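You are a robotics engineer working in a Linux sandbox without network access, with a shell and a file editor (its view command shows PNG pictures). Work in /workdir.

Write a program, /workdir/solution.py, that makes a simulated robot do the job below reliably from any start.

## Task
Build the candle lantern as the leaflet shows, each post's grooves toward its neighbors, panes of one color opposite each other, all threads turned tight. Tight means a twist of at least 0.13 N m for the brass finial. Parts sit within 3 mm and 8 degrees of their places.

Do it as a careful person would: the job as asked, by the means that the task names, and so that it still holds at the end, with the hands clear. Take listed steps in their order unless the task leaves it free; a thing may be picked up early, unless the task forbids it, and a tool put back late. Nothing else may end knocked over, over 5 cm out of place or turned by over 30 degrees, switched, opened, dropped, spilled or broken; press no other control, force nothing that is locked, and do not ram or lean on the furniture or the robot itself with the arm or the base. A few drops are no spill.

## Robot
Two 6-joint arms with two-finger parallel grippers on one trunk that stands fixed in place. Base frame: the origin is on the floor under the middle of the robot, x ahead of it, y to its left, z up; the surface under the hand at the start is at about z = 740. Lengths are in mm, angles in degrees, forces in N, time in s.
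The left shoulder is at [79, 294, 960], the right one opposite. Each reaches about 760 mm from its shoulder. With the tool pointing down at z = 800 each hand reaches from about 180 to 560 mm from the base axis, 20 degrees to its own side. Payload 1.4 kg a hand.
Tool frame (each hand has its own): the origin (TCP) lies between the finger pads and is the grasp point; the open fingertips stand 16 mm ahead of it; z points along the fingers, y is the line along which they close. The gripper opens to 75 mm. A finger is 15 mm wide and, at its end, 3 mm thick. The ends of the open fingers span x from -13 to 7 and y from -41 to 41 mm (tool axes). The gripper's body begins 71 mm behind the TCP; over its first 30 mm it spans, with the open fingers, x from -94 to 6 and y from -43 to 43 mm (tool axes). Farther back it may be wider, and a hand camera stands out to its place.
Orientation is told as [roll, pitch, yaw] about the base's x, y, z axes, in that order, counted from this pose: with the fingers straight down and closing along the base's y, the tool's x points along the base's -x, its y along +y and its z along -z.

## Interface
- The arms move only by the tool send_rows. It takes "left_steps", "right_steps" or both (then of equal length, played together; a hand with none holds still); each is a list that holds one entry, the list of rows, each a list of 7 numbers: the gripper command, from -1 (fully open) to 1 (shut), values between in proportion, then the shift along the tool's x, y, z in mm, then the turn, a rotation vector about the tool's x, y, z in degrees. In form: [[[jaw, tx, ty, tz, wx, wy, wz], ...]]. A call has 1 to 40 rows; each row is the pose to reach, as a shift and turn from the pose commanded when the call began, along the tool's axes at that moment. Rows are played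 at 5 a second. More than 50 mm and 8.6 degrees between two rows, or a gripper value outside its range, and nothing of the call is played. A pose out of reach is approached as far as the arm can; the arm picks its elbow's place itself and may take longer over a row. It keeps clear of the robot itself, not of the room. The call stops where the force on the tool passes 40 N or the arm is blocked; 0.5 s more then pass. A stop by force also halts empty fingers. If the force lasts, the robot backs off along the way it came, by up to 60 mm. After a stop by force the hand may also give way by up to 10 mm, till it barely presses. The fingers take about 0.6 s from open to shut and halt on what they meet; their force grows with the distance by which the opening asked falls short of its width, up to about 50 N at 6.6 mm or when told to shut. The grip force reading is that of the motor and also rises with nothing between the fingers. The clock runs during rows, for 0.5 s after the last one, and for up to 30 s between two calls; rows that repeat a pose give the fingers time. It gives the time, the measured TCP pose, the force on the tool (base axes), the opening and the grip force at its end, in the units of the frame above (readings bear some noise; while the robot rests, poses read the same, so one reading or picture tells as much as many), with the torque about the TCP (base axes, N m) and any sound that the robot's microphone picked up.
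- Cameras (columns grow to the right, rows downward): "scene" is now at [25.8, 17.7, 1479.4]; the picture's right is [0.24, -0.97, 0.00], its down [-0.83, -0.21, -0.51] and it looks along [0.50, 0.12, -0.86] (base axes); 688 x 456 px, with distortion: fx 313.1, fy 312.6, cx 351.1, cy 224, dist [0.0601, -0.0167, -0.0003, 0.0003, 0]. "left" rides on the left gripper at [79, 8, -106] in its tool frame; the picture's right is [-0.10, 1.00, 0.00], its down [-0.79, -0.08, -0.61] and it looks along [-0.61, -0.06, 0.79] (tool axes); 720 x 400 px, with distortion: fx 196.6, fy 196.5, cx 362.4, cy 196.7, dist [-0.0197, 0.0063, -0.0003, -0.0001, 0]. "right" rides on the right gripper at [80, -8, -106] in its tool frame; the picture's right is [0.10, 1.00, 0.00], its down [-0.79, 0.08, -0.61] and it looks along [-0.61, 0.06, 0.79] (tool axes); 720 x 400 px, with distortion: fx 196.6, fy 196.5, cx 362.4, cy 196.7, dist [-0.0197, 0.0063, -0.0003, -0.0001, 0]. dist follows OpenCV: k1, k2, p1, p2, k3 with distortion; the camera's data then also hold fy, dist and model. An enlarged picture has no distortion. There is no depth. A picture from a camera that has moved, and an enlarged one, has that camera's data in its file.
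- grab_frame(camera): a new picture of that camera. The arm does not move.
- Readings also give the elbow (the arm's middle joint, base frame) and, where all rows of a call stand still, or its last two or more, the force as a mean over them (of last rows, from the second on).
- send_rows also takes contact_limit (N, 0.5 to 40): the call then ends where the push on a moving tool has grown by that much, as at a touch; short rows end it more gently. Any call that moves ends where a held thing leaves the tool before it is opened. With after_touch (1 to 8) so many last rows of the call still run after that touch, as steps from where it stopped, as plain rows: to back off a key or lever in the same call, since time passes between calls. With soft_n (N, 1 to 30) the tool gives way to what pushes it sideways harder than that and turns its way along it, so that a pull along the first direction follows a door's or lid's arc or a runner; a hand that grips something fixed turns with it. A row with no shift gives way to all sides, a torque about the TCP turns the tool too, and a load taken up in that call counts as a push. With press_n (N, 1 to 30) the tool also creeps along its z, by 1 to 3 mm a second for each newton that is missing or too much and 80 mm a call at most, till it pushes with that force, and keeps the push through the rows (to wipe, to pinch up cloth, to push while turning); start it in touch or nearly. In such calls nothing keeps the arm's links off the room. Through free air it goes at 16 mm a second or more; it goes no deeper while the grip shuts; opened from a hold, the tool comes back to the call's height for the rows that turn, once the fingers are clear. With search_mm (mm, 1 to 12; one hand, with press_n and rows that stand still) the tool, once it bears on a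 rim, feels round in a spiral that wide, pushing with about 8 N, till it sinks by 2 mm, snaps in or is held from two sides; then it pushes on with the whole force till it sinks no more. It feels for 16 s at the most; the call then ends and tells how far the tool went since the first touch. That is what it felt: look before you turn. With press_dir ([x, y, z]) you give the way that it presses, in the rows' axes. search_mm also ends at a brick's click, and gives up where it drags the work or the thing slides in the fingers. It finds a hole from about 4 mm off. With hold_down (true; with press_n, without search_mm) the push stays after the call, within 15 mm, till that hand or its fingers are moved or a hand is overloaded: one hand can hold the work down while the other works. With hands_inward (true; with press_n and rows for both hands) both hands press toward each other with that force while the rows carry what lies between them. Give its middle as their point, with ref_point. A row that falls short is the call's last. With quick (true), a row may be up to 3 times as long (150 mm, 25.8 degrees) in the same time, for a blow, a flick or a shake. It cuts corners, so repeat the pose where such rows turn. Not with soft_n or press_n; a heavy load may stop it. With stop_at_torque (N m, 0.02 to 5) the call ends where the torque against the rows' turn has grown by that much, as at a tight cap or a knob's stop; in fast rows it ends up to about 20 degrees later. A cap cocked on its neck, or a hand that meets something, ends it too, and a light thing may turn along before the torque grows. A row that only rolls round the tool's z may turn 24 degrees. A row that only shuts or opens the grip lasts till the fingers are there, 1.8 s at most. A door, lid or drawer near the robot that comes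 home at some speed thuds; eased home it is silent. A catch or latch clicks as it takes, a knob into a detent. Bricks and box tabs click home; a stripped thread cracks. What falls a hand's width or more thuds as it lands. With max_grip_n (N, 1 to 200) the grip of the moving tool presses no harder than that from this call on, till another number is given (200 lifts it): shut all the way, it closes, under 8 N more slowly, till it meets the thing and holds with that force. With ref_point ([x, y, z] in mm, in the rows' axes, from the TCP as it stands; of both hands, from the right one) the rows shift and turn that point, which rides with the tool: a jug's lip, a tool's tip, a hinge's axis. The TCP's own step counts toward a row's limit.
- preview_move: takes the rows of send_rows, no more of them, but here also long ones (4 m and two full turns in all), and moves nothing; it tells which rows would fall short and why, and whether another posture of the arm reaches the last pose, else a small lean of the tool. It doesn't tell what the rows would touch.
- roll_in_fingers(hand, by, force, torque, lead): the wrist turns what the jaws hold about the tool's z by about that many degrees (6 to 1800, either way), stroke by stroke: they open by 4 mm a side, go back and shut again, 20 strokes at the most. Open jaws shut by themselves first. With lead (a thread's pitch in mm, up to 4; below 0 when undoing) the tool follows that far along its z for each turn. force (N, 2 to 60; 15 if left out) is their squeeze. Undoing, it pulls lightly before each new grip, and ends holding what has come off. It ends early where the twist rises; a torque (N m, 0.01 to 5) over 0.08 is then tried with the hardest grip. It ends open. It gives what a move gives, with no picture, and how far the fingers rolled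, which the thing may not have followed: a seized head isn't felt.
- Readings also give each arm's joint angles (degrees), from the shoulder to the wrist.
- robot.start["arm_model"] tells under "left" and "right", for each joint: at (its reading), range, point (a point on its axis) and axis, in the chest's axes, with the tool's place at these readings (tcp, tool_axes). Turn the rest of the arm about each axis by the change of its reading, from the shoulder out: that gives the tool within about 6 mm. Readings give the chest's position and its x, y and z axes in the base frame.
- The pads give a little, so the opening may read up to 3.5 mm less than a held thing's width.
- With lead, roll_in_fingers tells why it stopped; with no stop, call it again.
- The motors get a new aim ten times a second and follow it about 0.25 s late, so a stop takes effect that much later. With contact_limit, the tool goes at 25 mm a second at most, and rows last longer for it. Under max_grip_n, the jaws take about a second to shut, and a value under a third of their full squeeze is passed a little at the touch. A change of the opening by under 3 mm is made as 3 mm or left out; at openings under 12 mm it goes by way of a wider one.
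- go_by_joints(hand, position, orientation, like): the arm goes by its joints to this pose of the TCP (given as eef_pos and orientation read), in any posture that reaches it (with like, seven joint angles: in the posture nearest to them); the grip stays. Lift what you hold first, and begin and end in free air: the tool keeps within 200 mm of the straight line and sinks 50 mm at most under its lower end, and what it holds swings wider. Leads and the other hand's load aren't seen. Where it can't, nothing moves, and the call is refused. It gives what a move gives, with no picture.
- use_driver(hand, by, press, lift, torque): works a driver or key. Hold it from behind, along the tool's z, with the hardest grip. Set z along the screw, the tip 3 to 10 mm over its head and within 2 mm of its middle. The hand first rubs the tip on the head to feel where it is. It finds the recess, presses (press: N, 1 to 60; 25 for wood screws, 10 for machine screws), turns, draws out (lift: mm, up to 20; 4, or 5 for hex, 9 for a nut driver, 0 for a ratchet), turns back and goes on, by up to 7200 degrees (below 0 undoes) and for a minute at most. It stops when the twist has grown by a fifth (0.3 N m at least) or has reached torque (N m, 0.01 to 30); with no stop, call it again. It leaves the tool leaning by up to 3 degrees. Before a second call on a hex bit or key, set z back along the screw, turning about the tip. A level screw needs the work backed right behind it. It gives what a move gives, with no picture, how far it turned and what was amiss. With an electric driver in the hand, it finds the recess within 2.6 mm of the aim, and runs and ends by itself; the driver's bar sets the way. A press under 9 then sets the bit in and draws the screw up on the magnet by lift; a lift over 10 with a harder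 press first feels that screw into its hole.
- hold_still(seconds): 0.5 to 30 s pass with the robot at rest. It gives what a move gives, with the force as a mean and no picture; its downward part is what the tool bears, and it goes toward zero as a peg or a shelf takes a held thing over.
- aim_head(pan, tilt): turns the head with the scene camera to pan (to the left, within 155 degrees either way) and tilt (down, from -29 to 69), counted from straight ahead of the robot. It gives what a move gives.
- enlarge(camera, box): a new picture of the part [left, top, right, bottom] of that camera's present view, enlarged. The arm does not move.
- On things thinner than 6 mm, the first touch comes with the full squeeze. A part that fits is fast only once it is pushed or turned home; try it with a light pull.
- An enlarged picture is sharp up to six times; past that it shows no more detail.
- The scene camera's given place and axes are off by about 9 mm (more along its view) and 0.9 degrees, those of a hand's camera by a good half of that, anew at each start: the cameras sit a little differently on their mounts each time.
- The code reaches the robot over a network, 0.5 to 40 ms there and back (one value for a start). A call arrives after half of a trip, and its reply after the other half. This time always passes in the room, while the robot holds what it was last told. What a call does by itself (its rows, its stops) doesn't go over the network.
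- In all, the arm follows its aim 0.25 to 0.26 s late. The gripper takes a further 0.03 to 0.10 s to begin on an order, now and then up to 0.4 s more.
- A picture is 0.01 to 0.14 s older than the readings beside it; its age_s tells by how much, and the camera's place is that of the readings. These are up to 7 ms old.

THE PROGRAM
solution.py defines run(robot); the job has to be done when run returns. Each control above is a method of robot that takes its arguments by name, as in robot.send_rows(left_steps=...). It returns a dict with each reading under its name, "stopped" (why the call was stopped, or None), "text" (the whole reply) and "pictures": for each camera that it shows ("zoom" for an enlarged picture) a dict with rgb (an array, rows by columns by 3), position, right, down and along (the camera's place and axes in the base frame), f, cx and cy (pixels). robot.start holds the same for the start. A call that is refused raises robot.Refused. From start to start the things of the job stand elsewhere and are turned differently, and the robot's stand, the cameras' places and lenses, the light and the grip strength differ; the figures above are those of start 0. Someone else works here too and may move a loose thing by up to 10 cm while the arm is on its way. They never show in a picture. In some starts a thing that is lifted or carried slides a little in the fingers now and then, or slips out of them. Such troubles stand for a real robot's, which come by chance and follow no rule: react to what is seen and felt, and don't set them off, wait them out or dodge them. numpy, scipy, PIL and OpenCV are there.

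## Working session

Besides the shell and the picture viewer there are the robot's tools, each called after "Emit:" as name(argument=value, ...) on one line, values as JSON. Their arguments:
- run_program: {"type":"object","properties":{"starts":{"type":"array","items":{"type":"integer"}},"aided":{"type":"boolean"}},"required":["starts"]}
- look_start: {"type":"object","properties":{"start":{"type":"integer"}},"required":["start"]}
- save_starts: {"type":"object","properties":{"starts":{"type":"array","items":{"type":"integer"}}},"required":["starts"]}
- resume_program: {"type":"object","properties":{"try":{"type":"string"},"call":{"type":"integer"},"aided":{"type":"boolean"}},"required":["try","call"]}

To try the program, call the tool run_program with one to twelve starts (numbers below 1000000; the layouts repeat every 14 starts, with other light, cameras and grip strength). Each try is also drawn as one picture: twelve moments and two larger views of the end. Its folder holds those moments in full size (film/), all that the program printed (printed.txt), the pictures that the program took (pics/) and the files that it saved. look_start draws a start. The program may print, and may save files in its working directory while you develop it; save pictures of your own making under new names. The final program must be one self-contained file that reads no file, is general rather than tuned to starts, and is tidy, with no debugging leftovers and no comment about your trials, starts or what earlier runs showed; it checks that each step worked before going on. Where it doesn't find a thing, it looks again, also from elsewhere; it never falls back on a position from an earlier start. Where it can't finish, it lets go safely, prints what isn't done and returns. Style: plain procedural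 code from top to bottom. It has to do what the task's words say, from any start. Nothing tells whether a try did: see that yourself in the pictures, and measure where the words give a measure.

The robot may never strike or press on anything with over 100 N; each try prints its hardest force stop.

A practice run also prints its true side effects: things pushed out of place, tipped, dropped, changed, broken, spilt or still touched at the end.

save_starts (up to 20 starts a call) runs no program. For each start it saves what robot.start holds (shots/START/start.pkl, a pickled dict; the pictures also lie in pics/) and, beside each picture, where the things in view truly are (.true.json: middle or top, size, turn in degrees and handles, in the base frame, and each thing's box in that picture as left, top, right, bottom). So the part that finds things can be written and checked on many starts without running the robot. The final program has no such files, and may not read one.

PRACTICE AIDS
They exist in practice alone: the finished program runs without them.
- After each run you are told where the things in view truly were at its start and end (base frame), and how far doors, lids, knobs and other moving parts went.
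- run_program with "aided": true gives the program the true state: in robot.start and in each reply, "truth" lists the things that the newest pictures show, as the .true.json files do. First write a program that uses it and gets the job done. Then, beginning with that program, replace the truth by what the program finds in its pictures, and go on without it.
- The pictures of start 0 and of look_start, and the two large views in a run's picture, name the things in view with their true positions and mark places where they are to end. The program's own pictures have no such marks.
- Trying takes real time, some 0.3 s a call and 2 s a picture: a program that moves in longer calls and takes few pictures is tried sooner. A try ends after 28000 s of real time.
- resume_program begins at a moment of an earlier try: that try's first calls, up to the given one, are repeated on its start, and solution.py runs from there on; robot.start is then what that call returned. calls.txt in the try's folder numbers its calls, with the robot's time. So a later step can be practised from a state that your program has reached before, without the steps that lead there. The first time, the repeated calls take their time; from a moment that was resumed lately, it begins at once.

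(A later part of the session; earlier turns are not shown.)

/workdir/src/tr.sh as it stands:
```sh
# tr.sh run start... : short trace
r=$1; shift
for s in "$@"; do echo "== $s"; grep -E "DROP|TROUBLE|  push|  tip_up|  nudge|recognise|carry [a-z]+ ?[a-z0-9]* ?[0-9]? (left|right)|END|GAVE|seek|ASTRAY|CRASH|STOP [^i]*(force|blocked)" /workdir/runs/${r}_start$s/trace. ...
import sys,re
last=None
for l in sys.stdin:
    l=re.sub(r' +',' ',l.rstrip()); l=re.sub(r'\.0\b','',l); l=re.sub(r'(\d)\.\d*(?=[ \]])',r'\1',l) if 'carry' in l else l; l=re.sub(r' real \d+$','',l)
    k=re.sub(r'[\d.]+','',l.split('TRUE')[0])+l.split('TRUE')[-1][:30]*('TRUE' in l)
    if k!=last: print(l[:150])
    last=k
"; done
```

Emit:
run_program(starts=[97,98,99,100,101,102,103,104,105,106,107,108])

```text
start 97: the program ran to its end; ended at 1218 s after 563 calls; force stops 0; side effects: none; picture: runs/048_start97/film.png
truly, at the start (base frame, mm): lantern base middle [511.0, -9.0, 820.0], turned 14.0 degrees; grooved post middle [538.0, -160.0, 814.0], turned -87.0 degrees; grooved post middle [541.0, -210.0, 814.0], turned -87.0 degrees; grooved post middle [543.0, -260.0, 814.0], turned -87.0 degrees; grooved post middle [545.0, -310.0, 814.0], turned -87.0 degrees; candle cup middle [328.0, 93.0, 749.0], turned 105.0 degrees; pillar candle middle [633.0, 135.0, 774.0], turned -76.0 degrees; pink pane middle [352.0, 291.0, 808.0], turned -95.0 degrees; teal pane middle [442.0, 283.0, 808.0], turned -95.0 degrees; pink pane middle [402.0, 287.0, 808.0], turned -95.0 degrees; teal pane middle [492.0, 279.0, 808.0], turned -95.0 degrees; top frame middle [379.0, -190.0, 745.0], turned -95.0 degrees; brass finial middle [359.0, -35.0, 752.0], turned -170.0 degrees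; brass finial middle [441.0, -414.0, 752.0], turned -19.0 degrees; brass finial middle [496.0, -437.0, 752.0], turned 78.0 degrees; brass finial middle [337.0, -335.0, 752.0], turned 4.0 degrees
truly, at the end (base frame, mm): lantern base middle [341.0, 1.0, 820.0], turned -2.0 degrees; grooved post middle [538.0, -160.0, 814.0], turned -87.0 degrees; grooved post middle [541.0, -210.0, 814.0], turned -87.0 degrees; grooved post middle [543.0, -260.0, 814.0], turned -87.0 degrees; grooved post middle [545.0, -310.0, 814.0], turned -87.0 degrees; candle cup middle [371.0, 270.0, 788.0], turned 118.0 degrees; pillar candle middle [633.0, 135.0, 774.0], turned -76.0 degrees; pink pane middle [350.0, 291.0, 808.0], turned -95.0 degrees; teal pane middle [441.0, 283.0, 808.0], turned -95.0 degrees; pink pane middle [403.0, 286.0, 808.0], turned -95.0 degrees; teal pane middle [489.0, 280.0, 808.0], turned -95.0 degrees; top frame middle [379.0, -190.0, 745.0], turned -95.0 degrees; brass finial middle [448.0, 140.0, 752.0], turned -69.0 degrees; brass finial middle [441.0, -414.0, 752.0], turned -19.0 degrees; brass finial middle [496.0, -437.0, 752.0], turned 78.0 degrees; brass finial middle [337.0, -335.0, 752.0], turned 4.0 degrees
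Trying again: the cup slipped out of the fingers
Trying again: the finial 2 is not where it was
Trying again: there is no way to reach the cup
Trying again: there is no way to reach the cup
Trying again: there is no way to reach the cup
Trying again: there is no way to reach the cup
Trying again: there is no way to reach the cup
Trying again: there is no way to reach the cup
Trying again: there is no way to reach the cup
Trying again: there is no way to reach the cup
Trying again: there is no way to reach the cup
Trying again: there is no way to reach the cup
Trying again: there is no way to reach the cup
Giving up: there is no way to reach the cup. Not done: set the cup into the recess; stand the candle in the cup; slide the posts onto the rods; slide in the pink panes; slide in the teal panes; put the rack back; lay on the top frame; put on the finials.

start 98: the program ran to its end; ended at 494 s after 330 calls; force stops 0; side effects: none; picture: runs/048_start98/film.png
truly, at the start (base frame, mm): lantern base middle [500.0, 213.0, 820.0], turned -87.0 degrees; grooved post middle [552.0, 37.0, 814.0], turned -85.0 degrees; grooved post middle [556.0, -13.0, 814.0], turned -85.0 degrees; grooved post middle [561.0, -62.0, 814.0], turned -85.0 degrees; grooved post middle [565.0, -112.0, 814.0], turned -85.0 degrees; candle cup middle [604.0, 373.0, 749.0], turned -162.0 degrees; pillar candle middle [349.0, 234.0, 774.0], turned 71.0 degrees; pink pane middle [370.0, 373.0, 808.0], turned -53.0 degrees; teal pane middle [442.0, 427.0, 808.0], turned -53.0 degrees; pink pane middle [410.0, 403.0, 808.0], turned -53.0 degrees; teal pane middle [482.0, 456.0, 808.0], turned -53.0 degrees; top frame middle [356.0, -18.0, 745.0], turned -120.0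 degrees; brass finial middle [415.0, -203.0, 752.0], turned -11.0 degrees; brass finial middle [615.0, 93.0, 752.0], turned 78.0 degrees; brass finial middle [497.0, -207.0, 752.0], turned 117.0 degrees; brass finial middle [669.0, -161.0, 752.0], turned -103.0 degrees
truly, at the end (base frame, mm): lantern base middle [334.0, 2.0, 820.0], turned -91.0 degrees; grooved post middle [552.0, 37.0, 814.0], turned -85.0 degrees; grooved post middle [556.0, -13.0, 814.0], turned -85.0 degrees; grooved post middle [561.0, -62.0, 814.0], turned -85.0 degrees; grooved post middle [565.0, -112.0, 814.0], turned -85.0 degrees; candle cup middle [334.0, 2.0, 765.0], turned -149.0 degrees; pillar candle middle [334.0, 2.0, 794.0], turned 151.0 degrees; pink pane middle [370.0, 373.0, 808.0], turned -53.0 degrees; teal pane middle [442.0, 427.0, 808.0], turned -53.0 degrees; pink pane middle [410.0, 403.0, 808.0], turned -53.0 degrees; teal pane middle [482.0, 456.0, 808.0], turned -53.0 degrees; top frame middle [415.0, -241.0, 745.0], turned 136.0 degrees; brass finial middle [413.0, -206.0, 752.0], turned -8.0 degrees; brass finial middle [615.0, 93.0, 752.0], turned 78.0 degrees; brass finial middle [497.0, -207.0, 752.0], turned 117.0 degrees; brass finial middle [669.0, -161.0, 752.0], turned -103.0 degrees
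Trying again: the frame slipped out of the fingers
Trying again: the candle slipped out of the fingers
CRASH KeyError('holder')

start 99: the program ran to its end; ended at 759 s after 448 calls; force stops 0; side effects: none; picture: runs/048_start99/film.png
truly, at the start (base frame, mm): lantern base middle [401.0, 233.0, 820.0], turned -101.0 degrees; grooved post middle [513.0, 48.0, 814.0], turned -91.0 degrees; grooved post middle [513.0, -2.0, 814.0], turned -91.0 degrees; grooved post middle [512.0, -52.0, 814.0], turned -91.0 degrees; grooved post middle [512.0, -102.0, 814.0], turned -91.0 degrees; candle cup middle [355.0, 416.0, 749.0], turned 167.0 degrees; pillar candle middle [551.0, 306.0, 774.0], turned -147.0 degrees; pink pane middle [436.0, 419.0, 808.0], turned -77.0 degrees; teal pane middle [524.0, 440.0, 808.0], turned -77.0 degrees; pink pane middle [485.0, 430.0, 808.0], turned -77.0 degrees; teal pane middle [572.0, 451.0, 808.0], turned -77.0 degrees; top frame middle [297.0, 17.0, 745.0], turned 29.0 degrees; brass finial middle [580.0, -179.0, 752.0], turned -103.0 degrees; brass finial middle [219.0, 195.0, 752.0], turned -147.0 degrees; brass finial middle [548.0, 149.0, 752.0], turned 161.0 degrees; brass finial middle [365.0, -193.0, 752.0], turned -101.0 degrees
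truly, at the end (base frame, mm): lantern base middle [305.0, 7.0, 820.0], turned -179.0 degrees; grooved post middle [513.0, 48.0, 814.0], turned -91.0 degrees; grooved post middle [513.0, -2.0, 814.0], turned -91.0 degrees; grooved post middle [512.0, -52.0, 814.0], turned -91.0 degrees; grooved post middle [512.0, -102.0, 814.0], turned -91.0 degrees; candle cup middle [305.0, 7.0, 765.0], turned -138.0 degrees; pillar candle middle [305.0, 6.0, 794.0], turned -177.0 degrees; pink pane middle [436.0, 419.0, 808.0], turned -77.0 degrees; teal pane middle [524.0, 440.0, 808.0], turned -77.0 degrees; pink pane middle [485.0, 430.0, 808.0], turned -77.0 degrees; teal pane middle [572.0, 451.0, 808.0], turned -77.0 degrees; top frame middle [424.0, -363.0, 745.0], turned 29.0 degrees; brass finial middle [580.0, -179.0, 752.0], turned -103.0 degrees; brass finial middle [219.0, 195.0, 752.0], turned -147.0 degrees; brass finial middle [548.0, 149.0, 752.0], turned 161.0 degrees; brass finial middle [365.0, -193.0, 752.0], turned -101.0 degrees
Trying again: the frame is not where it was
Trying again: the cup slipped out of the fingers
Trying again: there is no way to reach the cup
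Trying again: something is in the way of the fingers at the cup
Trying again: there is no way to reach the cup
CRASH KeyError('holder')

start 100: the program ran to its end; ended at 338 s after 247 calls; force stops 0; side effects: none; picture: runs/048_start100/film.png
truly, at the start (base frame, mm): lantern base middle [549.0, 161.0, 820.0], turned 162.0 degrees; grooved post middle [492.0, -31.0, 814.0], turned -76.0 degrees; grooved post middle [504.0, -80.0, 814.0], turned -76.0 degrees; grooved post middle [516.0, -128.0, 814.0], turned -76.0 degrees; grooved post middle [529.0, -177.0, 814.0], turned -76.0 degrees; candle cup middle [402.0, 99.0, 749.0], turned -118.0 degrees; pillar candle middle [617.0, -24.0, 774.0], turned -141.0 degrees; pink pane middle [279.0, 323.0, 808.0], turned -86.0 degrees; teal pane middle [369.0, 330.0, 808.0], turned -86.0 degrees; pink pane middle [329.0, 327.0, 808.0], turned -86.0 degrees; teal pane middle [419.0, 333.0, 808.0], turned -86.0 degrees; top frame middle [378.0, -382.0, 745.0], turned -92.0 degrees; brass finial middle [528.0, -282.0, 752.0], turned 38.0 degrees; brass finial middle [356.0, -205.0, 752.0], turned -63.0 degrees; brass finial middle [368.0, 7.0, 752.0], turned -160.0 degrees; brass finial middle [670.0, -237.0, 752.0], turned -174.0 degrees
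truly, at the end (base frame, mm): lantern base middle [311.0, -40.0, 820.0], turned 179.0 degrees; grooved post middle [492.0, -31.0, 814.0], turned -76.0 degrees; grooved post middle [504.0, -80.0, 814.0], turned -76.0 degrees; grooved post middle [516.0, -128.0, 814.0], turned -76.0 degrees; grooved post middle [529.0, -177.0, 814.0], turned -76.0 degrees; candle cup middle [311.0, -41.0, 765.0], turned -42.0 degrees; pillar candle middle [312.0, -41.0, 794.0], turned -157.0 degrees; pink pane middle [279.0, 323.0, 808.0], turned -86.0 degrees; teal pane middle [369.0, 330.0, 808.0], turned -86.0 degrees; pink pane middle [329.0, 327.0, 808.0], turned -86.0 degrees; teal pane middle [419.0, 333.0, 808.0], turned -86.0 degrees; top frame middle [378.0, -382.0, 745.0], turned -92.0 degrees; brass finial middle [528.0, -282.0, 752.0], turned 38.0 degrees; brass finial middle [356.0, -205.0, 752.0], turned -63.0 degrees; brass finial middle [534.0, 334.0, 752.0], turned 170.0 degrees; brass finial middle [670.0, -237.0, 752.0], turned -174.0 degrees
CRASH KeyError('holder')

start 101: the program ran to its end; ended at 487 s after 341 calls; force stops 0; side effects: none; picture: runs/048_start101/film.png
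truly, at the start (base frame, mm): lantern base middle [509.0, 213.0, 820.0], turned -77.0 degrees; grooved post middle [548.0, 8.0, 814.0], turned -88.0 degrees; grooved post middle [550.0, -42.0, 814.0], turned -88.0 degrees; grooved post middle [552.0, -92.0, 814.0], turned -88.0 degrees; grooved post middle [554.0, -142.0, 814.0], turned -88.0 degrees; candle cup middle [292.0, 303.0, 749.0], turned -80.0 degrees; pillar candle middle [336.0, 212.0, 774.0], turned 8.0 degrees; pink pane middle [466.0, 407.0, 808.0], turned -79.0 degrees; teal pane middle [554.0, 424.0, 808.0], turned -79.0 degrees; pink pane middle [515.0, 416.0, 808.0], turned -79.0 degrees; teal pane middle [603.0, 434.0, 808.0], turned -79.0 degrees; top frame middle [415.0, -46.0, 745.0], turned -90.0 degrees; brass finial middle [297.0, -108.0, 752.0], turned 146.0 degrees; brass finial middle [622.0, -32.0, 752.0], turned 122.0 degrees; brass finial middle [280.0, 67.0, 752.0], turned -166.0 degrees; brass finial middle [459.0, -191.0, 752.0], turned -170.0 degrees
truly, at the end (base frame, mm): lantern base middle [330.0, 10.0, 820.0], turned -90.0 degrees; grooved post middle [548.0, 8.0, 814.0], turned -88.0 degrees; grooved post middle [550.0, -42.0, 814.0], turned -88.0 degrees; grooved post middle [552.0, -92.0, 814.0], turned -88.0 degrees; grooved post middle [554.0, -142.0, 814.0], turned -88.0 degrees; candle cup middle [329.0, 10.0, 765.0], turned 113.0 degrees; pillar candle middle [330.0, 10.0, 794.0], turned 20.0 degrees; pink pane middle [466.0, 407.0, 808.0], turned -79.0 degrees; teal pane middle [554.0, 424.0, 808.0], turned -79.0 degrees; pink pane middle [515.0, 416.0, 808.0], turned -79.0 degrees; teal pane middle [603.0, 434.0, 808.0], turned -79.0 degrees; top frame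 middle [360.0, -342.0, 745.0], turned 180.0 degrees; brass finial middle [297.0, -108.0, 752.0], turned 146.0 degrees; brass finial middle [622.0, -32.0, 752.0], turned 122.0 degrees; brass finial middle [359.0, -186.0, 752.0], turned -88.0 degrees; brass finial middle [459.0, -191.0, 752.0], turned -170.0 degrees
Trying again: the finial 0 slipped out of the fingers
Trying again: the cup slipped out of the fingers
CRASH KeyError('holder')

start 102: the program ran to its end; ended at 491 s after 375 calls; force stops 0; side effects: none; picture: runs/048_start102/film.png
truly, at the start (base frame, mm): lantern base middle [572.0, 217.0, 820.0], turned -98.0 degrees; grooved post middle [498.0, 55.0, 814.0], turned -99.0 degrees; grooved post middle [490.0, 6.0, 814.0], turned -99.0 degrees; grooved post middle [482.0, -44.0, 814.0], turned -99.0 degrees; grooved post middle [475.0, -93.0, 814.0], turned -99.0 degrees; candle cup middle [394.0, 228.0, 749.0], turned 153.0 degrees; pillar candle middle [395.0, 352.0, 774.0], turned -137.0 degrees; pink pane middle [468.0, 434.0, 808.0], turned -91.0 degrees; teal pane middle [558.0, 432.0, 808.0], turned -91.0 degrees; pink pane middle [518.0, 433.0, 808.0], turned -91.0 degrees; teal pane middle [608.0, 431.0, 808.0], turned -91.0 degrees; top frame middle [337.0, -47.0, 745.0], turned -100.0 degrees; brass finial middle [486.0, -163.0, 752.0], turned 43.0 degrees; brass finial middle [386.0, -275.0, 752.0], turned -130.0 degrees; brass finial middle [592.0, 104.0, 752.0], turned 13.0 degrees; brass finial middle [446.0, 127.0, 752.0], turned 101.0 degrees
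truly, at the end (base frame, mm): lantern base middle [300.0, -8.0, 820.0], turned -90.0 degrees; grooved post middle [498.0, 55.0, 814.0], turned -99.0 degrees; grooved post middle [490.0, 6.0, 814.0], turned -99.0 degrees; grooved post middle [482.0, -44.0, 814.0], turned -99.0 degrees; grooved post middle [475.0, -93.0, 814.0], turned -99.0 degrees; candle cup middle [300.0, -7.0, 765.0], turned 72.0 degrees; pillar candle middle [299.0, -8.0, 794.0], turned -150.0 degrees; pink pane middle [468.0, 434.0, 808.0], turned -91.0 degrees; teal pane middle [558.0, 432.0, 808.0], turned -91.0 degrees; pink pane middle [518.0, 433.0, 808.0], turned -91.0 degrees; teal pane middle [608.0, 431.0, 808.0], turned -91.0 degrees; top frame middle [555.0, -340.0, 745.0], turned -160.0 degrees; brass finial middle [486.0, -163.0, 752.0], turned 43.0 degrees; brass finial middle [386.0, -275.0, 752.0], turned -130.0 degrees; brass finial middle [592.0, 104.0, 752.0], turned 13.0 degrees; brass finial middle [446.0, 127.0, 752.0], turned 101.0 degrees
Trying again: the frame slipped out of the fingers
Trying again: the frame slipped out of the fingers
Trying again: the cup slipped out of the fingers
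CRASH KeyError('holder')

start 103: the program ran to its end; ended at 299 s after 228 calls; force stops 0; side effects: none; picture: runs/048_start103/film.png
truly, at the start (base frame, mm): lantern base middle [539.0, 126.0, 820.0], turned -104.0 degrees; grooved post middle [578.0, -19.0, 814.0], turned -120.0 degrees; grooved post middle [553.0, -62.0, 814.0], turned -120.0 degrees; grooved post middle [527.0, -105.0, 814.0], turned -120.0 degrees; grooved post middle [502.0, -149.0, 814.0], turned -120.0 degrees; candle cup middle [452.0, 261.0, 749.0], turned 74.0 degrees; pillar candle middle [291.0, 350.0, 774.0], turned 137.0 degrees; pink pane middle [409.0, 468.0, 808.0], turned -115.0 degrees; teal pane middle [490.0, 431.0, 808.0], turned -115.0 degrees; pink pane middle [454.0, 447.0, 808.0], turned -115.0 degrees; teal pane middle [536.0, 410.0, 808.0], turned -115.0 degrees; top frame middle [364.0, -27.0, 745.0], turned 3.0 degrees; brass finial middle [400.0, 184.0, 752.0], turned 15.0 degrees; brass finial middle [309.0, 89.0, 752.0], turned 23.0 degrees; brass finial middle [349.0, -143.0, 752.0], turned 25.0 degrees; brass finial middle [475.0, -306.0, 752.0], turned 155.0 degrees
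truly, at the end (base frame, mm): lantern base middle [311.0, -30.0, 820.0], turned -89.0 degrees; grooved post middle [578.0, -19.0, 814.0], turned -120.0 degrees; grooved post middle [553.0, -62.0, 814.0], turned -120.0 degrees; grooved post middle [527.0, -105.0, 814.0], turned -120.0 degrees; grooved post middle [502.0, -149.0, 814.0], turned -120.0 degrees; candle cup middle [312.0, -29.0, 765.0], turned -15.0 degrees; pillar candle middle [311.0, -30.0, 794.0], turned 33.0 degrees; pink pane middle [409.0, 468.0, 808.0], turned -115.0 degrees; teal pane middle [490.0, 431.0, 808.0], turned -115.0 degrees; pink pane middle [454.0, 447.0, 808.0], turned -115.0 degrees; teal pane middle [536.0, 410.0, 808.0], turned -115.0 degrees; top frame middle [535.0, -449.0, 745.0], turned 2.0 degrees; brass finial middle [400.0, 184.0, 752.0], turned 15.0 degrees; brass finial middle [309.0, 89.0, 752.0], turned 23.0 degrees; brass finial middle [349.0, -143.0, 752.0], turned 25.0 degrees; brass finial middle [475.0, -306.0, 752.0], turned 155.0 degrees
CRASH KeyError('holder')

start 104: the program ran to its end; ended at 362 s after 280 calls; force stops 0; side effects: none; picture: runs/048_start104/film.png
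truly, at the start (base frame, mm): lantern base middle [385.0, 246.0, 820.0], turned -3.0 degrees; grooved post middle [545.0, -7.0, 814.0], turned -93.0 degrees; grooved post middle [542.0, -57.0, 814.0], turned -93.0 degrees; grooved post middle [540.0, -107.0, 814.0], turned -93.0 degrees; grooved post middle [537.0, -157.0, 814.0], turned -93.0 degrees; candle cup middle [540.0, 168.0, 749.0], turned 8.0 degrees; pillar candle middle [520.0, 303.0, 774.0], turned 137.0 degrees; pink pane middle [356.0, 421.0, 808.0], turned -58.0 degrees; teal pane middle [432.0, 469.0, 808.0], turned -58.0 degrees; pink pane middle [398.0, 448.0, 808.0], turned -58.0 degrees; teal pane middle [474.0, 496.0, 808.0], turned -58.0 degrees; top frame middle [380.0, 42.0, 745.0], turned -119.0 degrees; brass finial middle [471.0, -175.0, 752.0], turned -176.0 degrees; brass finial middle [393.0, -123.0, 752.0], turned -155.0 degrees; brass finial middle [640.0, -149.0, 752.0], turned -150.0 degrees; brass finial middle [537.0, -299.0, 752.0], turned 43.0 degrees
truly, at the end (base frame, mm): lantern base middle [328.0, -5.0, 820.0], turned -90.0 degrees; grooved post middle [545.0, -7.0, 814.0], turned -93.0 degrees; grooved post middle [542.0, -57.0, 814.0], turned -93.0 degrees; grooved post middle [540.0, -107.0, 814.0], turned -93.0 degrees; grooved post middle [537.0, -157.0, 814.0], turned -93.0 degrees; candle cup middle [328.0, -5.0, 765.0], turned -74.0 degrees; pillar candle middle [328.0, -4.0, 794.0], turned 78.0 degrees; pink pane middle [356.0, 421.0, 808.0], turned -58.0 degrees; teal pane middle [432.0, 469.0, 808.0], turned -58.0 degrees; pink pane middle [398.0, 448.0, 808.0], turned -58.0 degrees; teal pane middle [474.0, 496.0, 808.0], turned -58.0 degrees; top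 frame middle [349.0, -308.0, 745.0], turned 121.0 degrees; brass finial middle [471.0, -175.0, 752.0], turned -176.0 degrees; brass finial middle [393.0, -123.0, 752.0], turned -155.0 degrees; brass finial middle [640.0, -149.0, 752.0], turned -150.0 degrees; brass finial middle [537.0, -299.0, 752.0], turned 43.0 degrees
Trying again: the cup slipped out of the fingers
CRASH KeyError('holder')

start 105: the program ran to its end; ended at 497 s after 341 calls; force stops 0; side effects: none; picture: runs/048_start105/film.png
truly, at the start (base frame, mm): lantern base middle [537.0, 142.0, 820.0], turned 167.0 degrees; grooved post middle [541.0, -66.0, 814.0], turned -90.0 degrees; grooved post middle [541.0, -116.0, 814.0], turned -90.0 degrees; grooved post middle [541.0, -166.0, 814.0], turned -90.0 degrees; grooved post middle [541.0, -216.0, 814.0], turned -90.0 degrees; candle cup middle [392.0, 95.0, 749.0], turned -143.0 degrees; pillar candle middle [353.0, 245.0, 774.0], turned -18.0 degrees; pink pane middle [376.0, 385.0, 808.0], turned -104.0 degrees; teal pane middle [463.0, 363.0, 808.0], turned -104.0 degrees; pink pane middle [424.0, 373.0, 808.0], turned -104.0 degrees; teal pane middle [512.0, 352.0, 808.0], turned -104.0 degrees; top frame middle [367.0, -109.0, 745.0], turned -29.0 degrees; brass finial middle [591.0, -10.0, 752.0], turned 81.0 degrees; brass finial middle [481.0, -351.0, 752.0], turned 77.0 degrees; brass finial middle [458.0, -239.0, 752.0], turned 77.0 degrees; pane holder middle [444.0, 368.0, 754.0], turned -104.0 degrees
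truly, at the end (base frame, mm): lantern base middle [346.0, -61.0, 820.0], turned 177.0 degrees; grooved post middle [541.0, -66.0, 814.0], turned -90.0 degrees; grooved post middle [541.0, -116.0, 814.0], turned -90.0 degrees; grooved post middle [541.0, -166.0, 814.0], turned -90.0 degrees; grooved post middle [541.0, -216.0, 814.0], turned -90.0 degrees; candle cup middle [346.0, -61.0, 765.0], turned -137.0 degrees; pillar candle middle [346.0, -61.0, 794.0], turned -37.0 degrees; pink pane middle [376.0, 385.0, 808.0], turned -104.0 degrees; teal pane middle [463.0, 363.0, 808.0], turned -104.0 degrees; pink pane middle [424.0, 373.0, 808.0], turned -104.0 degrees; teal pane middle [512.0, 352.0, 808.0], turned -104.0 degrees; top frame middle [352.0, -455.0, 745.0], turned -29.0 degrees; brass finial middle [591.0, -10.0, 752.0], turned 81.0 degrees; brass finial middle [481.0, -351.0, 752.0], turned 77.0 degrees; brass finial middle [638.0, -138.0, 752.0], turned -148.0 degrees; brass finial middle [458.0, -239.0, 752.0], turned 77.0 degrees
Trying again: the left arm was stopped: it fell short
Trying again: the cup is not where it was
CRASH KeyError('holder')

start 106: the program ran to its end; ended at 291 s after 238 calls; force stops 0; side effects: none; picture: runs/048_start106/film.png
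truly, at the start (base frame, mm): lantern base middle [452.0, -3.0, 820.0], turned 28.0 degrees; grooved post middle [484.0, -216.0, 814.0], turned -135.0 degrees; grooved post middle [449.0, -251.0, 814.0], turned -135.0 degrees; grooved post middle [414.0, -286.0, 814.0], turned -135.0 degrees; grooved post middle [378.0, -322.0, 814.0], turned -135.0 degrees; candle cup middle [527.0, 170.0, 749.0], turned -65.0 degrees; pillar candle middle [589.0, 97.0, 774.0], turned -176.0 degrees; pink pane middle [676.0, 180.0, 808.0], turned -137.0 degrees; teal pane middle [737.0, 114.0, 808.0], turned -137.0 degrees; pink pane middle [710.0, 143.0, 808.0], turned -137.0 degrees; teal pane middle [771.0, 77.0, 808.0], turned -137.0 degrees; top frame middle [630.0, -103.0, 745.0], turned -137.0 degrees; brass finial middle [549.0, -262.0, 752.0], turned -54.0 degrees; brass finial middle [309.0, -297.0, 752.0], turned 71.0 degrees; brass finial middle [354.0, -241.0, 752.0], turned -80.0 degrees; brass finial middle [367.0, -88.0, 752.0], turned 34.0 degrees
truly, at the end (base frame, mm): lantern base middle [385.0, -10.0, 820.0], turned -1.0 degrees; grooved post middle [484.0, -216.0, 814.0], turned -135.0 degrees; grooved post middle [449.0, -251.0, 814.0], turned -135.0 degrees; grooved post middle [414.0, -286.0, 814.0], turned -135.0 degrees; grooved post middle [378.0, -322.0, 814.0], turned -135.0 degrees; candle cup middle [385.0, -10.0, 765.0], turned -110.0 degrees; pillar candle middle [386.0, -10.0, 794.0], turned 154.0 degrees; pink pane middle [676.0, 180.0, 808.0], turned -137.0 degrees; teal pane middle [737.0, 114.0, 808.0], turned -137.0 degrees; pink pane middle [710.0, 143.0, 808.0], turned -137.0 degrees; teal pane middle [771.0, 77.0, 808.0], turned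 -137.0 degrees; top frame middle [630.0, -103.0, 745.0], turned -137.0 degrees; brass finial middle [549.0, -262.0, 752.0], turned -54.0 degrees; brass finial middle [309.0, -297.0, 752.0], turned 71.0 degrees; brass finial middle [354.0, -241.0, 752.0], turned -80.0 degrees; brass finial middle [303.0, -153.0, 752.0], turned 63.0 degrees
CRASH KeyError('holder')

start 107: the program ran to its end; ended at 340 s after 258 calls; force stops 0; side effects: none; picture: runs/048_start107/film.png
truly, at the start (base frame, mm): lantern base middle [525.0, 218.0, 820.0], turned -74.0 degrees; grooved post middle [657.0, 64.0, 814.0], turned -88.0 degrees; grooved post middle [659.0, 14.0, 814.0], turned -88.0 degrees; grooved post middle [660.0, -36.0, 814.0], turned -88.0 degrees; grooved post middle [662.0, -86.0, 814.0], turned -88.0 degrees; candle cup middle [369.0, 228.0, 749.0], turned 46.0 degrees; pillar candle middle [653.0, 265.0, 774.0], turned -115.0 degrees; pink pane middle [444.0, 423.0, 808.0], turned -91.0 degrees; teal pane middle [534.0, 422.0, 808.0], turned -91.0 degrees; pink pane middle [494.0, 423.0, 808.0], turned -91.0 degrees; teal pane middle [584.0, 421.0, 808.0], turned -91.0 degrees; top frame middle [411.0, -42.0, 745.0], turned 37.0 degrees; brass finial middle [439.0, -261.0, 752.0], turned 37.0 degrees; brass finial middle [458.0, -206.0, 752.0], turned 67.0 degrees; brass finial middle [562.0, -198.0, 752.0], turned -97.0 degrees; brass finial middle [386.0, -202.0, 752.0], turned -137.0 degrees
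truly, at the end (base frame, mm): lantern base middle [366.0, 2.0, 820.0], turned -91.0 degrees; grooved post middle [657.0, 64.0, 814.0], turned -88.0 degrees; grooved post middle [659.0, 14.0, 814.0], turned -88.0 degrees; grooved post middle [660.0, -36.0, 814.0], turned -88.0 degrees; grooved post middle [662.0, -86.0, 814.0], turned -88.0 degrees; candle cup middle [367.0, 2.0, 765.0], turned 90.0 degrees; pillar candle middle [368.0, 1.0, 794.0], turned -180.0 degrees; pink pane middle [444.0, 423.0, 808.0], turned -91.0 degrees; teal pane middle [534.0, 422.0, 808.0], turned -91.0 degrees; pink pane middle [494.0, 423.0, 808.0], turned -91.0 degrees; teal pane middle [584.0, 421.0, 808.0], turned -91.0 degrees; top frame middle [546.0, -406.0, 745.0], turned -23.0 degrees; brass finial middle [439.0, -261.0, 752.0], turned 37.0 degrees; brass finial middle [458.0, -206.0, 752.0], turned 67.0 degrees; brass finial middle [562.0, -198.0, 752.0], turned -97.0 degrees; brass finial middle [386.0, -202.0, 752.0], turned -137.0 degrees
Trying again: the candle is not where it was
CRASH KeyError('holder')

start 108: the program ran to its end; ended at 460 s after 399 calls; force stops 0; side effects: none; picture: runs/048_start108/film.png
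truly, at the start (base frame, mm): lantern base middle [523.0, 227.0, 820.0], turned -132.0 degrees; grooved post middle [642.0, 71.0, 814.0], turned -86.0 degrees; grooved post middle [646.0, 21.0, 814.0], turned -86.0 degrees; grooved post middle [650.0, -28.0, 814.0], turned -86.0 degrees; grooved post middle [654.0, -78.0, 814.0], turned -86.0 degrees; candle cup middle [636.0, 424.0, 749.0], turned 68.0 degrees; pillar candle middle [301.0, 248.0, 774.0], turned 84.0 degrees; pink pane middle [381.0, 461.0, 808.0], turned -70.0 degrees; teal pane middle [466.0, 492.0, 808.0], turned -70.0 degrees; pink pane middle [428.0, 478.0, 808.0], turned -70.0 degrees; teal pane middle [512.0, 509.0, 808.0], turned -70.0 degrees; top frame middle [387.0, -61.0, 745.0], turned 168.0 degrees; brass finial middle [553.0, 74.0, 752.0], turned -77.0 degrees; brass finial middle [567.0, -185.0, 752.0], turned 51.0 degrees; brass finial middle [618.0, -169.0, 752.0], turned 171.0 degrees; brass finial middle [493.0, -280.0, 752.0], turned -21.0 degrees
truly, at the end (base frame, mm): lantern base middle [344.0, 16.0, 820.0], turned -175.0 degrees; grooved post middle [642.0, 71.0, 814.0], turned -86.0 degrees; grooved post middle [646.0, 21.0, 814.0], turned -86.0 degrees; grooved post middle [650.0, -28.0, 814.0], turned -86.0 degrees; grooved post middle [654.0, -78.0, 814.0], turned -86.0 degrees; candle cup middle [344.0, 15.0, 765.0], turned 44.0 degrees; pillar candle middle [344.0, 16.0, 794.0], turned 120.0 degrees; pink pane middle [381.0, 461.0, 808.0], turned -70.0 degrees; teal pane middle [466.0, 492.0, 808.0], turned -70.0 degrees; pink pane middle [428.0, 478.0, 808.0], turned -70.0 degrees; teal pane middle [512.0, 509.0, 808.0], turned -70.0 degrees; top frame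 middle [364.0, -214.0, 745.0], turned 78.0 degrees; brass finial middle [553.0, 74.0, 752.0], turned -77.0 degrees; brass finial middle [567.0, -185.0, 752.0], turned 51.0 degrees; brass finial middle [618.0, -169.0, 752.0], turned 171.0 degrees; brass finial middle [493.0, -280.0, 752.0], turned -21.0 degrees
Trying again: the base slipped out of the fingers
Trying again: the candle slipped out of the fingers
CRASH KeyError('holder')
```

```bash
cd /workdir/src; grep -A30 CRASH /workdir/runs/048_start103/trace.txt | tail -12; sh tr.sh 048 97 99 108 102 105 | grep -v CRASH
```

```text
    carry(body, goal, plan)
    ~~~~~^^^^^^^^^^^^^^^^^^
  File "solution.py", line 2950, in g
    r = f(*a, **k)
  File "solution.py", line 3073, in carry
    _carry(*a)
    ~~~~~~^^^^
  File "solution.py", line 2195, in carry
    arm.tries, level = 0, take(body, plan)
                          ~~~~^^^^^^^^^^^^
  File "solution.py", line 2950, in g
    r = f(*a, **k)
== 97
 88 108s carry cup left tilt 20 cost 1 to [288 454 740 0 0 -60]
 100 129s DROP cup [353.6 274. 935.6]
 127 162s recognise cup True [360.3 276.9 787. ] lean 62 fallen None score 1.00 TRUE []
 129 177s nudge False
 129 177s carry finial 2 left tilt 15 cost 3 to [ 438 148 740 -0 -0 -120]
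 134 202s look TROUBLE the finial 2 is not where it was
 158 237s recognise finial 2 True [262.4 -16.3 752.6] lean 0 None score 1.97 TRUE []
 165 247s recognise cup True [360.3 276.8 787.1] lean 62 fallen None score 0.88 TRUE []
 167 263s nudge False
 167 263s carry finial 2 left tilt 15 cost 3 to [438 148 740 0 0 105]
 186 309s nudge False
 186 309s carry base left tilt 30 cost 0 to [330 0 740 -0 -0 -90]
 206 349s nudge False
 230 406s recognise cup False TRUE []
 258 447s recognise cup True [357.7 276.5 786.7] lean 62 fallen None score 1.00 TRUE []
 260 462s nudge False
 282 511s recognise cup True [360.1 276.1 786.4] lean 62 fallen None score 1.07 TRUE []
 284 526s nudge False
 306 576s recognise cup True [360.3 276.8 786.7] lean 62 fallen None score 1.04 TRUE []
 308 590s nudge False
 330 641s recognise cup True [360.4 277.5 787.4] lean 62 fallen None score 1.06 TRUE []
 332 656s nudge False
 354 708s recognise cup False TRUE []
 382 756s recognise cup True [359.3 274.8 785.5] lean 62 fallen None score 1.12 TRUE []
 384 771s nudge False
 406 823s recognise cup True [360.5 277. 786.9] lean 62 fallen None score 1.17 TRUE []
 408 838s nudge False
 430 889s recognise cup True [359.9 274.1 784.6] lean 63 fallen None score 0.72 TRUE []
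 432 905s nudge False
 454 955s recognise cup False TRUE []
 461 964s recognise cup True [360.5 276.9 787. ] lean 61 fallen None score 0.89 TRUE []
 463 980s nudge False
 485 1029s recognise cup True [359.9 275.7 786.1] lean 63 fallen None score 0.93 TRUE []
 487 1043s nudge False
 509 1094s recognise cup True [360. 274.3 783.6] lean 62 fallen None score 0.83 TRUE []
 511 1108s nudge False
 533 1159s recognise cup False TRUE []
 561 1202s recognise cup True [360. 276.2 785.9] lean 62 fallen None score 1.17 TRUE []
 563 1218s nudge False
 563 1218s GAVE UP there is no way to reach the cup
 563 1218s persist TROUBLE there is no way to reach the cup
 563 1218s END real 1599 cpu 633 MB 426
== 99
 88 103s carry frame right tilt 10 cost 4 to [ 474 -344 740 -0 -0 -91]
 93 114s look TROUBLE the frame is not where it was
 118 148s recognise frame True [298.4 -86.3 745. ] lean 0 None score 2.09 TRUE []
 120 164s carry frame right tilt 10 cost 4 to [ 414 -374 740 -0 -0 -151]
 139 190s carry base left tilt 20 cost 0 to [310 0 740 0 0 180]
 160 223s carry cup left tilt 25 cost 2 to [ 0 0 16 -0 -0 -135]
 172 245s DROP cup [300.9 28.6 934.8]
 199 280s recognise cup True [295.5 -21.8 768.5] lean 178 fallen None score 1.90 TRUE []
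 201 296s nudge False
 223 344s recognise cup True [295.1 -22.2 769.7] lean 178 fallen None score 1.48 TRUE []
 225 356s carry cup left tilt 135 cost 11 to [330 301 764 67 -70 67]
 233 377s take TROUBLE something is in the way of the fingers at the cup
 257 405s recognise cup True [296.1 -21.6 769. ] lean 179 fallen None score 1.30 TRUE []
 259 417s nudge False
 281 465s recognise cup True [295.5 -22.1 768.9] lean 3 fallen None score 2.02 TRUE []
 283 477s carry cup right tilt 15 cost 3 to [ 264 -164 740 0 0 -57]
 306 529s recognise cup True [ 264.1 -166. 749.4] lean 179 fallen None score 1.87 TRUE []
 306 529s carry cup right tilt 145 cost 8 to [314 247 764 -78 62 78]
 330 582s recognise cup True [306.4 257.9 765.2] lean 87 fallen None score 1.24 TRUE []
 330 582s carry cup left tilt 50 cost 1 to [330 292 740 0 0 69]
 354 634s recognise cup True [329.7 291.1 749. ] lean 0 None score 2.23 TRUE []
 354 634s carry cup left tilt 25 cost 2 to [ 0 0 16 -0 -0 -105]
 398 694s carry candle left tilt 30 cost 0 to [ 0 0 19 0 0 0]
 442 747s carry post 2 right tilt 25 cost 0 to [ 50 50 15 0 0 180]
 DROP.at = None; r = _take(body, plan)
 448 759s END real 910 cpu 212 MB 362
== 108
 88 104s carry frame right tilt 10 cost 5 to [ 372 -218 740 0 0 168]
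 107 133s carry base left tilt 20 cost 0 to [330 0 740 0 0 180]
 138 166s carry cup left tilt 30 cost 2 to [ 0 0 16 -0 -0 -90]
 181 220s carry candle left tilt 30 cost 0 to [ 0 0 19 0 0 -15]
 286 307s carry candle right tilt 30 cost 0 to [ 0 0 19 0 0 -30]
 307 343s DROP candle [351. 10.7 825.7]
 310 348s feel_way TROUBLE the candle slipped out of the fingers
 336 380s recognise candle True [351.6 12.1 793.1] lean 0 base score 0.77 TRUE []
 338 393s carry candle right tilt 30 cost 0 to [ 0 0 19 0 0 180]
 393 451s carry post 3 right tilt 45 cost 1 to [-50 -50 15 0 0 0]
 DROP.at = None; r = _take(body, plan)
 399 460s END real 573 cpu 53 MB 314
== 102
 88 109s carry frame right tilt 10 cost 4 to [ 558 -332 740 0 0 110]
 99 128s DROP frame [337.7 -40.6 776.3]
 127 164s recognise frame True [338.3 -41.3 745. ] lean 0 None score 1.87 TRUE []
 129 179s carry frame right tilt 10 cost 4 to [ 558 -332 740 0 0 20]
 142 201s feel_way TROUBLE the frame slipped out of the fingers
 167 234s recognise frame True [ 559.2 -331.5 745. ] lean 0 None score 1.65 TRUE []
 170 251s carry base left tilt 20 cost 0 to [310 0 740 -0 -0 -90]
 190 282s carry cup left tilt 25 cost 2 to [ 0 0 16 -0 -0 -150]
 202 298s DROP cup [396.7 198.5 812.2]
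 230 334s recognise cup True [396.8 199.7 749. ] lean 0 None score 1.41 TRUE []
 232 348s carry cup left tilt 25 cost 2 to [ 0 0 16 0 0 90]
 325 427s carry candle left tilt 30 cost 0 to [ 0 0 19 0 0 -75]
 369 480s carry post 3 right tilt 30 cost 0 to [-50 -50 15 0 0 0]
 DROP.at = None; r = _take(body, plan)
 375 490s END real 587 cpu 71 MB 341
== 105
 100 128s recognise finial 3 False TRUE []
 107 141s seek_from_above ['finial 3']
 123 177s recognise finial 3 False TRUE []
 145 226s recognise finial 3 True [ 631.2 -131.2 752.6] lean 0 None score 1.18 TRUE []
 147 241s carry frame right tilt 10 cost 4 to [ 348 -452 740 -0 -0 -119]
 166 266s carry base left tilt 20 cost 0 to [330 -40 740 -0 -0 -90]
 179 291s ASTRAY [ 8.5 -5.2 1. 1.1 1.4 -0.1] [60.4 32.9 72.2 55.8 94.7 13.9] [60.8 32.5 73.4 56. 93.4 14.4] ["left joints allow a turn about the tool'
 180 292s ASTRAY [ 8.5 -5.2 0.9 1.1 1.4 -0.1] [60.4 32.9 72.2 55.8 94.7 13.9] [60.8 32.5 73.4 56. 93.4 14.4] []
 186 300s ASTRAY [-10.9 -1.4 3.2 -0.1 0.2 -0. ] [60.2 30.4 67.1 60.9 94.5 13.7] [60.1 33.8 61.4 63.3 94.5 13.5] ["left joints allow a turn about the t
 187 301s ASTRAY [-10.9 -1.4 3.2 -0.1 0.1 -0. ] [60.2 30.4 67.1 60.9 94.5 13.7] [60.1 33.7 61.6 63.1 94.5 13.5] []
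 199 308s carry cup right tilt 25 cost 2 to [ 0 0 16 0 0 -75]
 204 322s look TROUBLE the cup is not where it was
 228 356s recognise cup True [370.8 163.9 749. ] lean 0 None score 2.12 TRUE []
 230 371s carry cup right tilt 25 cost 2 to [ 0 0 16 0 0 135]
 273 423s carry candle left tilt 30 cost 0 to [ 0 0 19 0 0 -75]
 335 484s carry post 0 right tilt 30 cost 1 to [ 50 -50 15 0 0 90]
 DROP.at = None; r = _take(body, plan)
 341 497s END real 569 cpu 76 MB 353
```

```bash
cd /workdir/src; sed -n 1,149p p6z_hunt.py
```

```text
# ---------------------------------------------------------------- finding things again, also parts that have fallen

# By how much a part may lean when it rests on something level.
RESTING = {'cup': (0, 90, 180), 'candle': (0, 90, 180), 'frame': (0,), 'post': (0, 90, 90, 90), 'finial': (0, 90, 118),
           **dict.fromkeys(PANES, (90,))}
SIGHTS = all_round(160)
PLAIN_EDGE = .3
LIKELY, SURE = .3, .65
FLAT = pose((0, -PANE_HEIGHT / 2, 2.5), about(AHEAD, -90))


@lru_cache
def aspects(kind):
    """Points inside a shape and on it, and for each direction in SIGHTS its visible edges and how large it looks."""
    form, views = SHAPES[kind], []
    faces, corners = stack_faces(form.faces), np.vstack(form.solids)
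    for sight in SIGHTS:
        eye = form.middle + 400 * sight
        points, ways = outline(form, eye, 1 + form.radius // 30)
        weights = unhidden(faces @ pose(eye), points - eye) * length(np.cross(ways, sight))
        picks = np.searchsorted(weights.cumsum(), weights.sum() * (np.arange(70) + .5) / 70)
        views.append((points[picks], ways[picks], weights.sum(), ConvexHull(corners @ np.linalg.svd([sight])[2][1:].T).volume))
    points, ways, extent, area = map(np.array, zip(*views))
    inner = world.random.uniform(form.box.min(0), form.box.max(0), (1000, 3))
    inner = inner[((faces[..., :3] @ inner.T + faces[..., 3:]).max(1) < -.8).any(0)]
    return Record(points=points, ways=ways, extent=extent / extent.mean(), area=area / area.mean(), inner=inner[:50],
                  outer=np.vstack([thin(corners, 32), thin(form.skin, 50)]))


def clues(picture, colour):
    """What a picture shows that the known things do not explain: patches of a colour, and edges, coarse and fine."""
    faces, colours = solids_in(picture)
    cells = picture.size * 170 // picture.size[0]
    pixels = (np.stack(np.meshgrid(*map(np.arange, cells)), -1).reshape(-1, 2) + .5) * picture.size / cells
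    seen = table_depth(picture, pixels)
    shares = piecewise(lambda part: entering(faces, part), seen, 1500)
    bare = np.where(room_on_table(apply(where(picture.camera), seen)) > 0, 'table', 'grey')
    behind = np.where(shares.min(1) < 1, colours[shares.argmin(1)], bare)

    def spread_out(values):
        return cv2.resize(values.reshape(cells[::-1]).astype(np.float32), picture.size, interpolation=cv2.INTER_NEAREST)

    paint = colour_map(picture, colour) - sum(spread_out(behind == c) * colour_map(picture, c) for c in COLOURS if c in behind)
    paint *= 1 - cv2.dilate(spread_out((behind == 'grey') | (behind == colour)), np.ones((5, 5)))
    known = np.zeros((8, *picture.size[::-1]), np.uint8)
    for body in standing():
        points, normals = edges_in(picture, body, faces, 2)
        x, y = project(picture, points).astype(int).T
        for turn in (-1, 0, 1):
            known[(np.round(bearing(normals) / 22.5).astype(int) + turn) % 8, y, x] = 255
    edges = {}
    for blur in (10, 3):
        near = np.array([cv2.dilate(layer, np.ones((blur + 5,) * 2)) > 0 for layer in known]) | (spread_out(behind == 'grey') > 0)
        edges[blur] = np.where(near, np.minimum(edge_map(picture, blur), int(255 * PLAIN_EDGE)), edge_map(picture, blur))
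    picture.maps.clear()
    return Record(picture=picture, back=inverse(where(picture.camera)), paint=paint, edges=edges,
                  depth=spread_out(seen[:, 2] * np.minimum(shares.min(1), 1)))


def evidence(clue, kind, T, blur):
    """How much a picture speaks for a part in each of these poses; what is hidden counts neither for nor against."""
    picture, look, C = clue.picture, aspects(kind), clue.back @ T
    view = ((inverse(C)[:, :3, 3] - SHAPES[kind].middle) @ SIGHTS.T).argmax(1)

    def shows(seen):
        return inside(picture, seen, 0) & (seen[..., 2] < lookup(picture, clue.depth, seen) + 6)

    inner, seen = apply(C, look.inner), apply(C, look.points[view])
    layer = sector(picture, seen, apply(C, look.points[view] + look.ways[view]))
    edge = (lookup(picture, clue.edges[blur], seen, layer) / 255 - PLAIN_EDGE) * shows(seen)
    paint = lookup(picture, clue.paint, inner) * shows(inner)
    return paint.mean(-1) * look.area[view] + 1.5 * edge.mean(-1) * look.extent[view]


def relief(bodies):
    """A map of the table: for each square mm, the height of those of the bodies that stand there."""
    heights = np.full((1400, 1000), TABLE, np.float32)
    for solid in sorted((apply(where(b), s) for b in bodies for s in b.shape.solids), key=lambda s: s[:, 2].max()):
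        cv2.fillConvexPoly(heights, cv2.convexHull((solid[:, :2] + (0, 700)).astype(np.int32)), solid[:, 2].max())
    return heights


def on_map(values, points):
    return values[np.clip(points[..., 1] + 700, 0, 1399).astype(int), np.clip(points[..., 0], 0, 999).astype(int)]


def supports():
    """The relief of all that a part may rest on."""
    return cv2.erode(relief(standing()), np.ones((5, 5)))


def gap_under(kind, T, heights):
    """How far a part in these poses could sink; below zero it lies too deep."""
    points = apply(T, aspects(kind).outer)
    return (points[..., 2] - on_map(heights, points)).min(-1)


def berths(kind):
    """Where a part of this kind can sit in something: pairs of that thing and the pose in it."""
    places = [('base', SEATS[kind])] + [('holder', PEG_SEATS)] * (kind == 'post') + [('rack', SLOT_SEATS)] * (kind in PANES)
    return [(world.bodies[name], seat) for name, seats in places for seat in seats if found(world.bodies[name])]


def about_middle(kind, axes):
    return pose(SHAPES[kind].middle, axes) @ pose(-SHAPES[kind].middle)


def middle_of(kind, T):
    return apply(T, [SHAPES[kind].middle])[..., 0, :]


def random_poses(kind, places):
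    """Poses of a part with its middle at these places: half of them as on something level, half of them leaning."""
    count, random = len(places), world.random
    spin = about(UP, random.choice((0, 90, 180, 270), count) * (kind == 'post'))
    axes = about(UP, random.uniform(0, 360, count)) @ about(AHEAD, random.choice(RESTING[kind], count)) @ spin
    lean = about(AHEAD, random.choice((0, 0, 25, 90), count) * random.uniform(0, 1, count))
    return pose(places, about(UP, random.uniform(0, 360, count)) @ lean @ axes) @ pose(-SHAPES[kind].middle)


def likeliest(pictures, body, places, seeds, count):
    """The poses of a lost part that explain the pictures best, and their scores: random guesses, bred for some rounds."""
    kind, heights, found_clues = body.kind, supports(), [clues(picture, body.shape.colour) for picture in pictures]
    turns = [*QUARTERS, *upright(BASE_TOP * UP - POCKET_FLOOR * UP, ALL_ROUND)] if kind == 'post' else QUARTERS
    seeds = np.array([where(parent) @ seat @ turn for parent, seat in berths(kind) for turn in turns] + list(seeds))
    near = max(body.shape.radius / 4, 12)

    def lowered(T):
        return piecewise(lambda part: raised(part, -gap_under(kind, part, heights)), T, 2000)

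    def score(T, blur):
        seated = cKDTree(middle_of(kind, seeds)).query(middle_of(kind, T))[0] < 5
        unlikely = np.minimum(np.abs(gap_under(kind, T, heights)) / (20 if len(pictures) == 1 else 80), .15 if len(pictures) > 1 else 1)
        return np.mean([evidence(clue, kind, T, blur) for clue in found_clues], 0) - unlikely * ~seated

    def fittest(T, scores, groups, each):
        """The best few of each of the best groups of like poses."""
        marks, chosen = np.hstack([middle_of(kind, T), T[:, :3, 2] * near]), []
        left = np.argsort(-scores)
        while len(left) and len(chosen) < groups:
            like = length(marks[left] - marks[left[0]]) < near
            chosen.append(left[like][:each])
            left = left[~like]
        return np.concatenate(chosen)

    T = np.concatenate([seeds, lowered(random_poses(kind, places[room_on_table(places) > -10]))])
    for step, groups, blur in ((1, 120, 10), (.7, 60, 10), (.5, 30, 10), (.35, 20, 10), (.25, 12, 3), (.15, 10, 3), (.1, 8, 3), (.06, 8, 3)):
        T = T[fittest(T, piecewise(lambda part: score(part, blur), T, 2000), groups, 3)]
        parents = T[world.random.integers(len(T), size=3000)]
```

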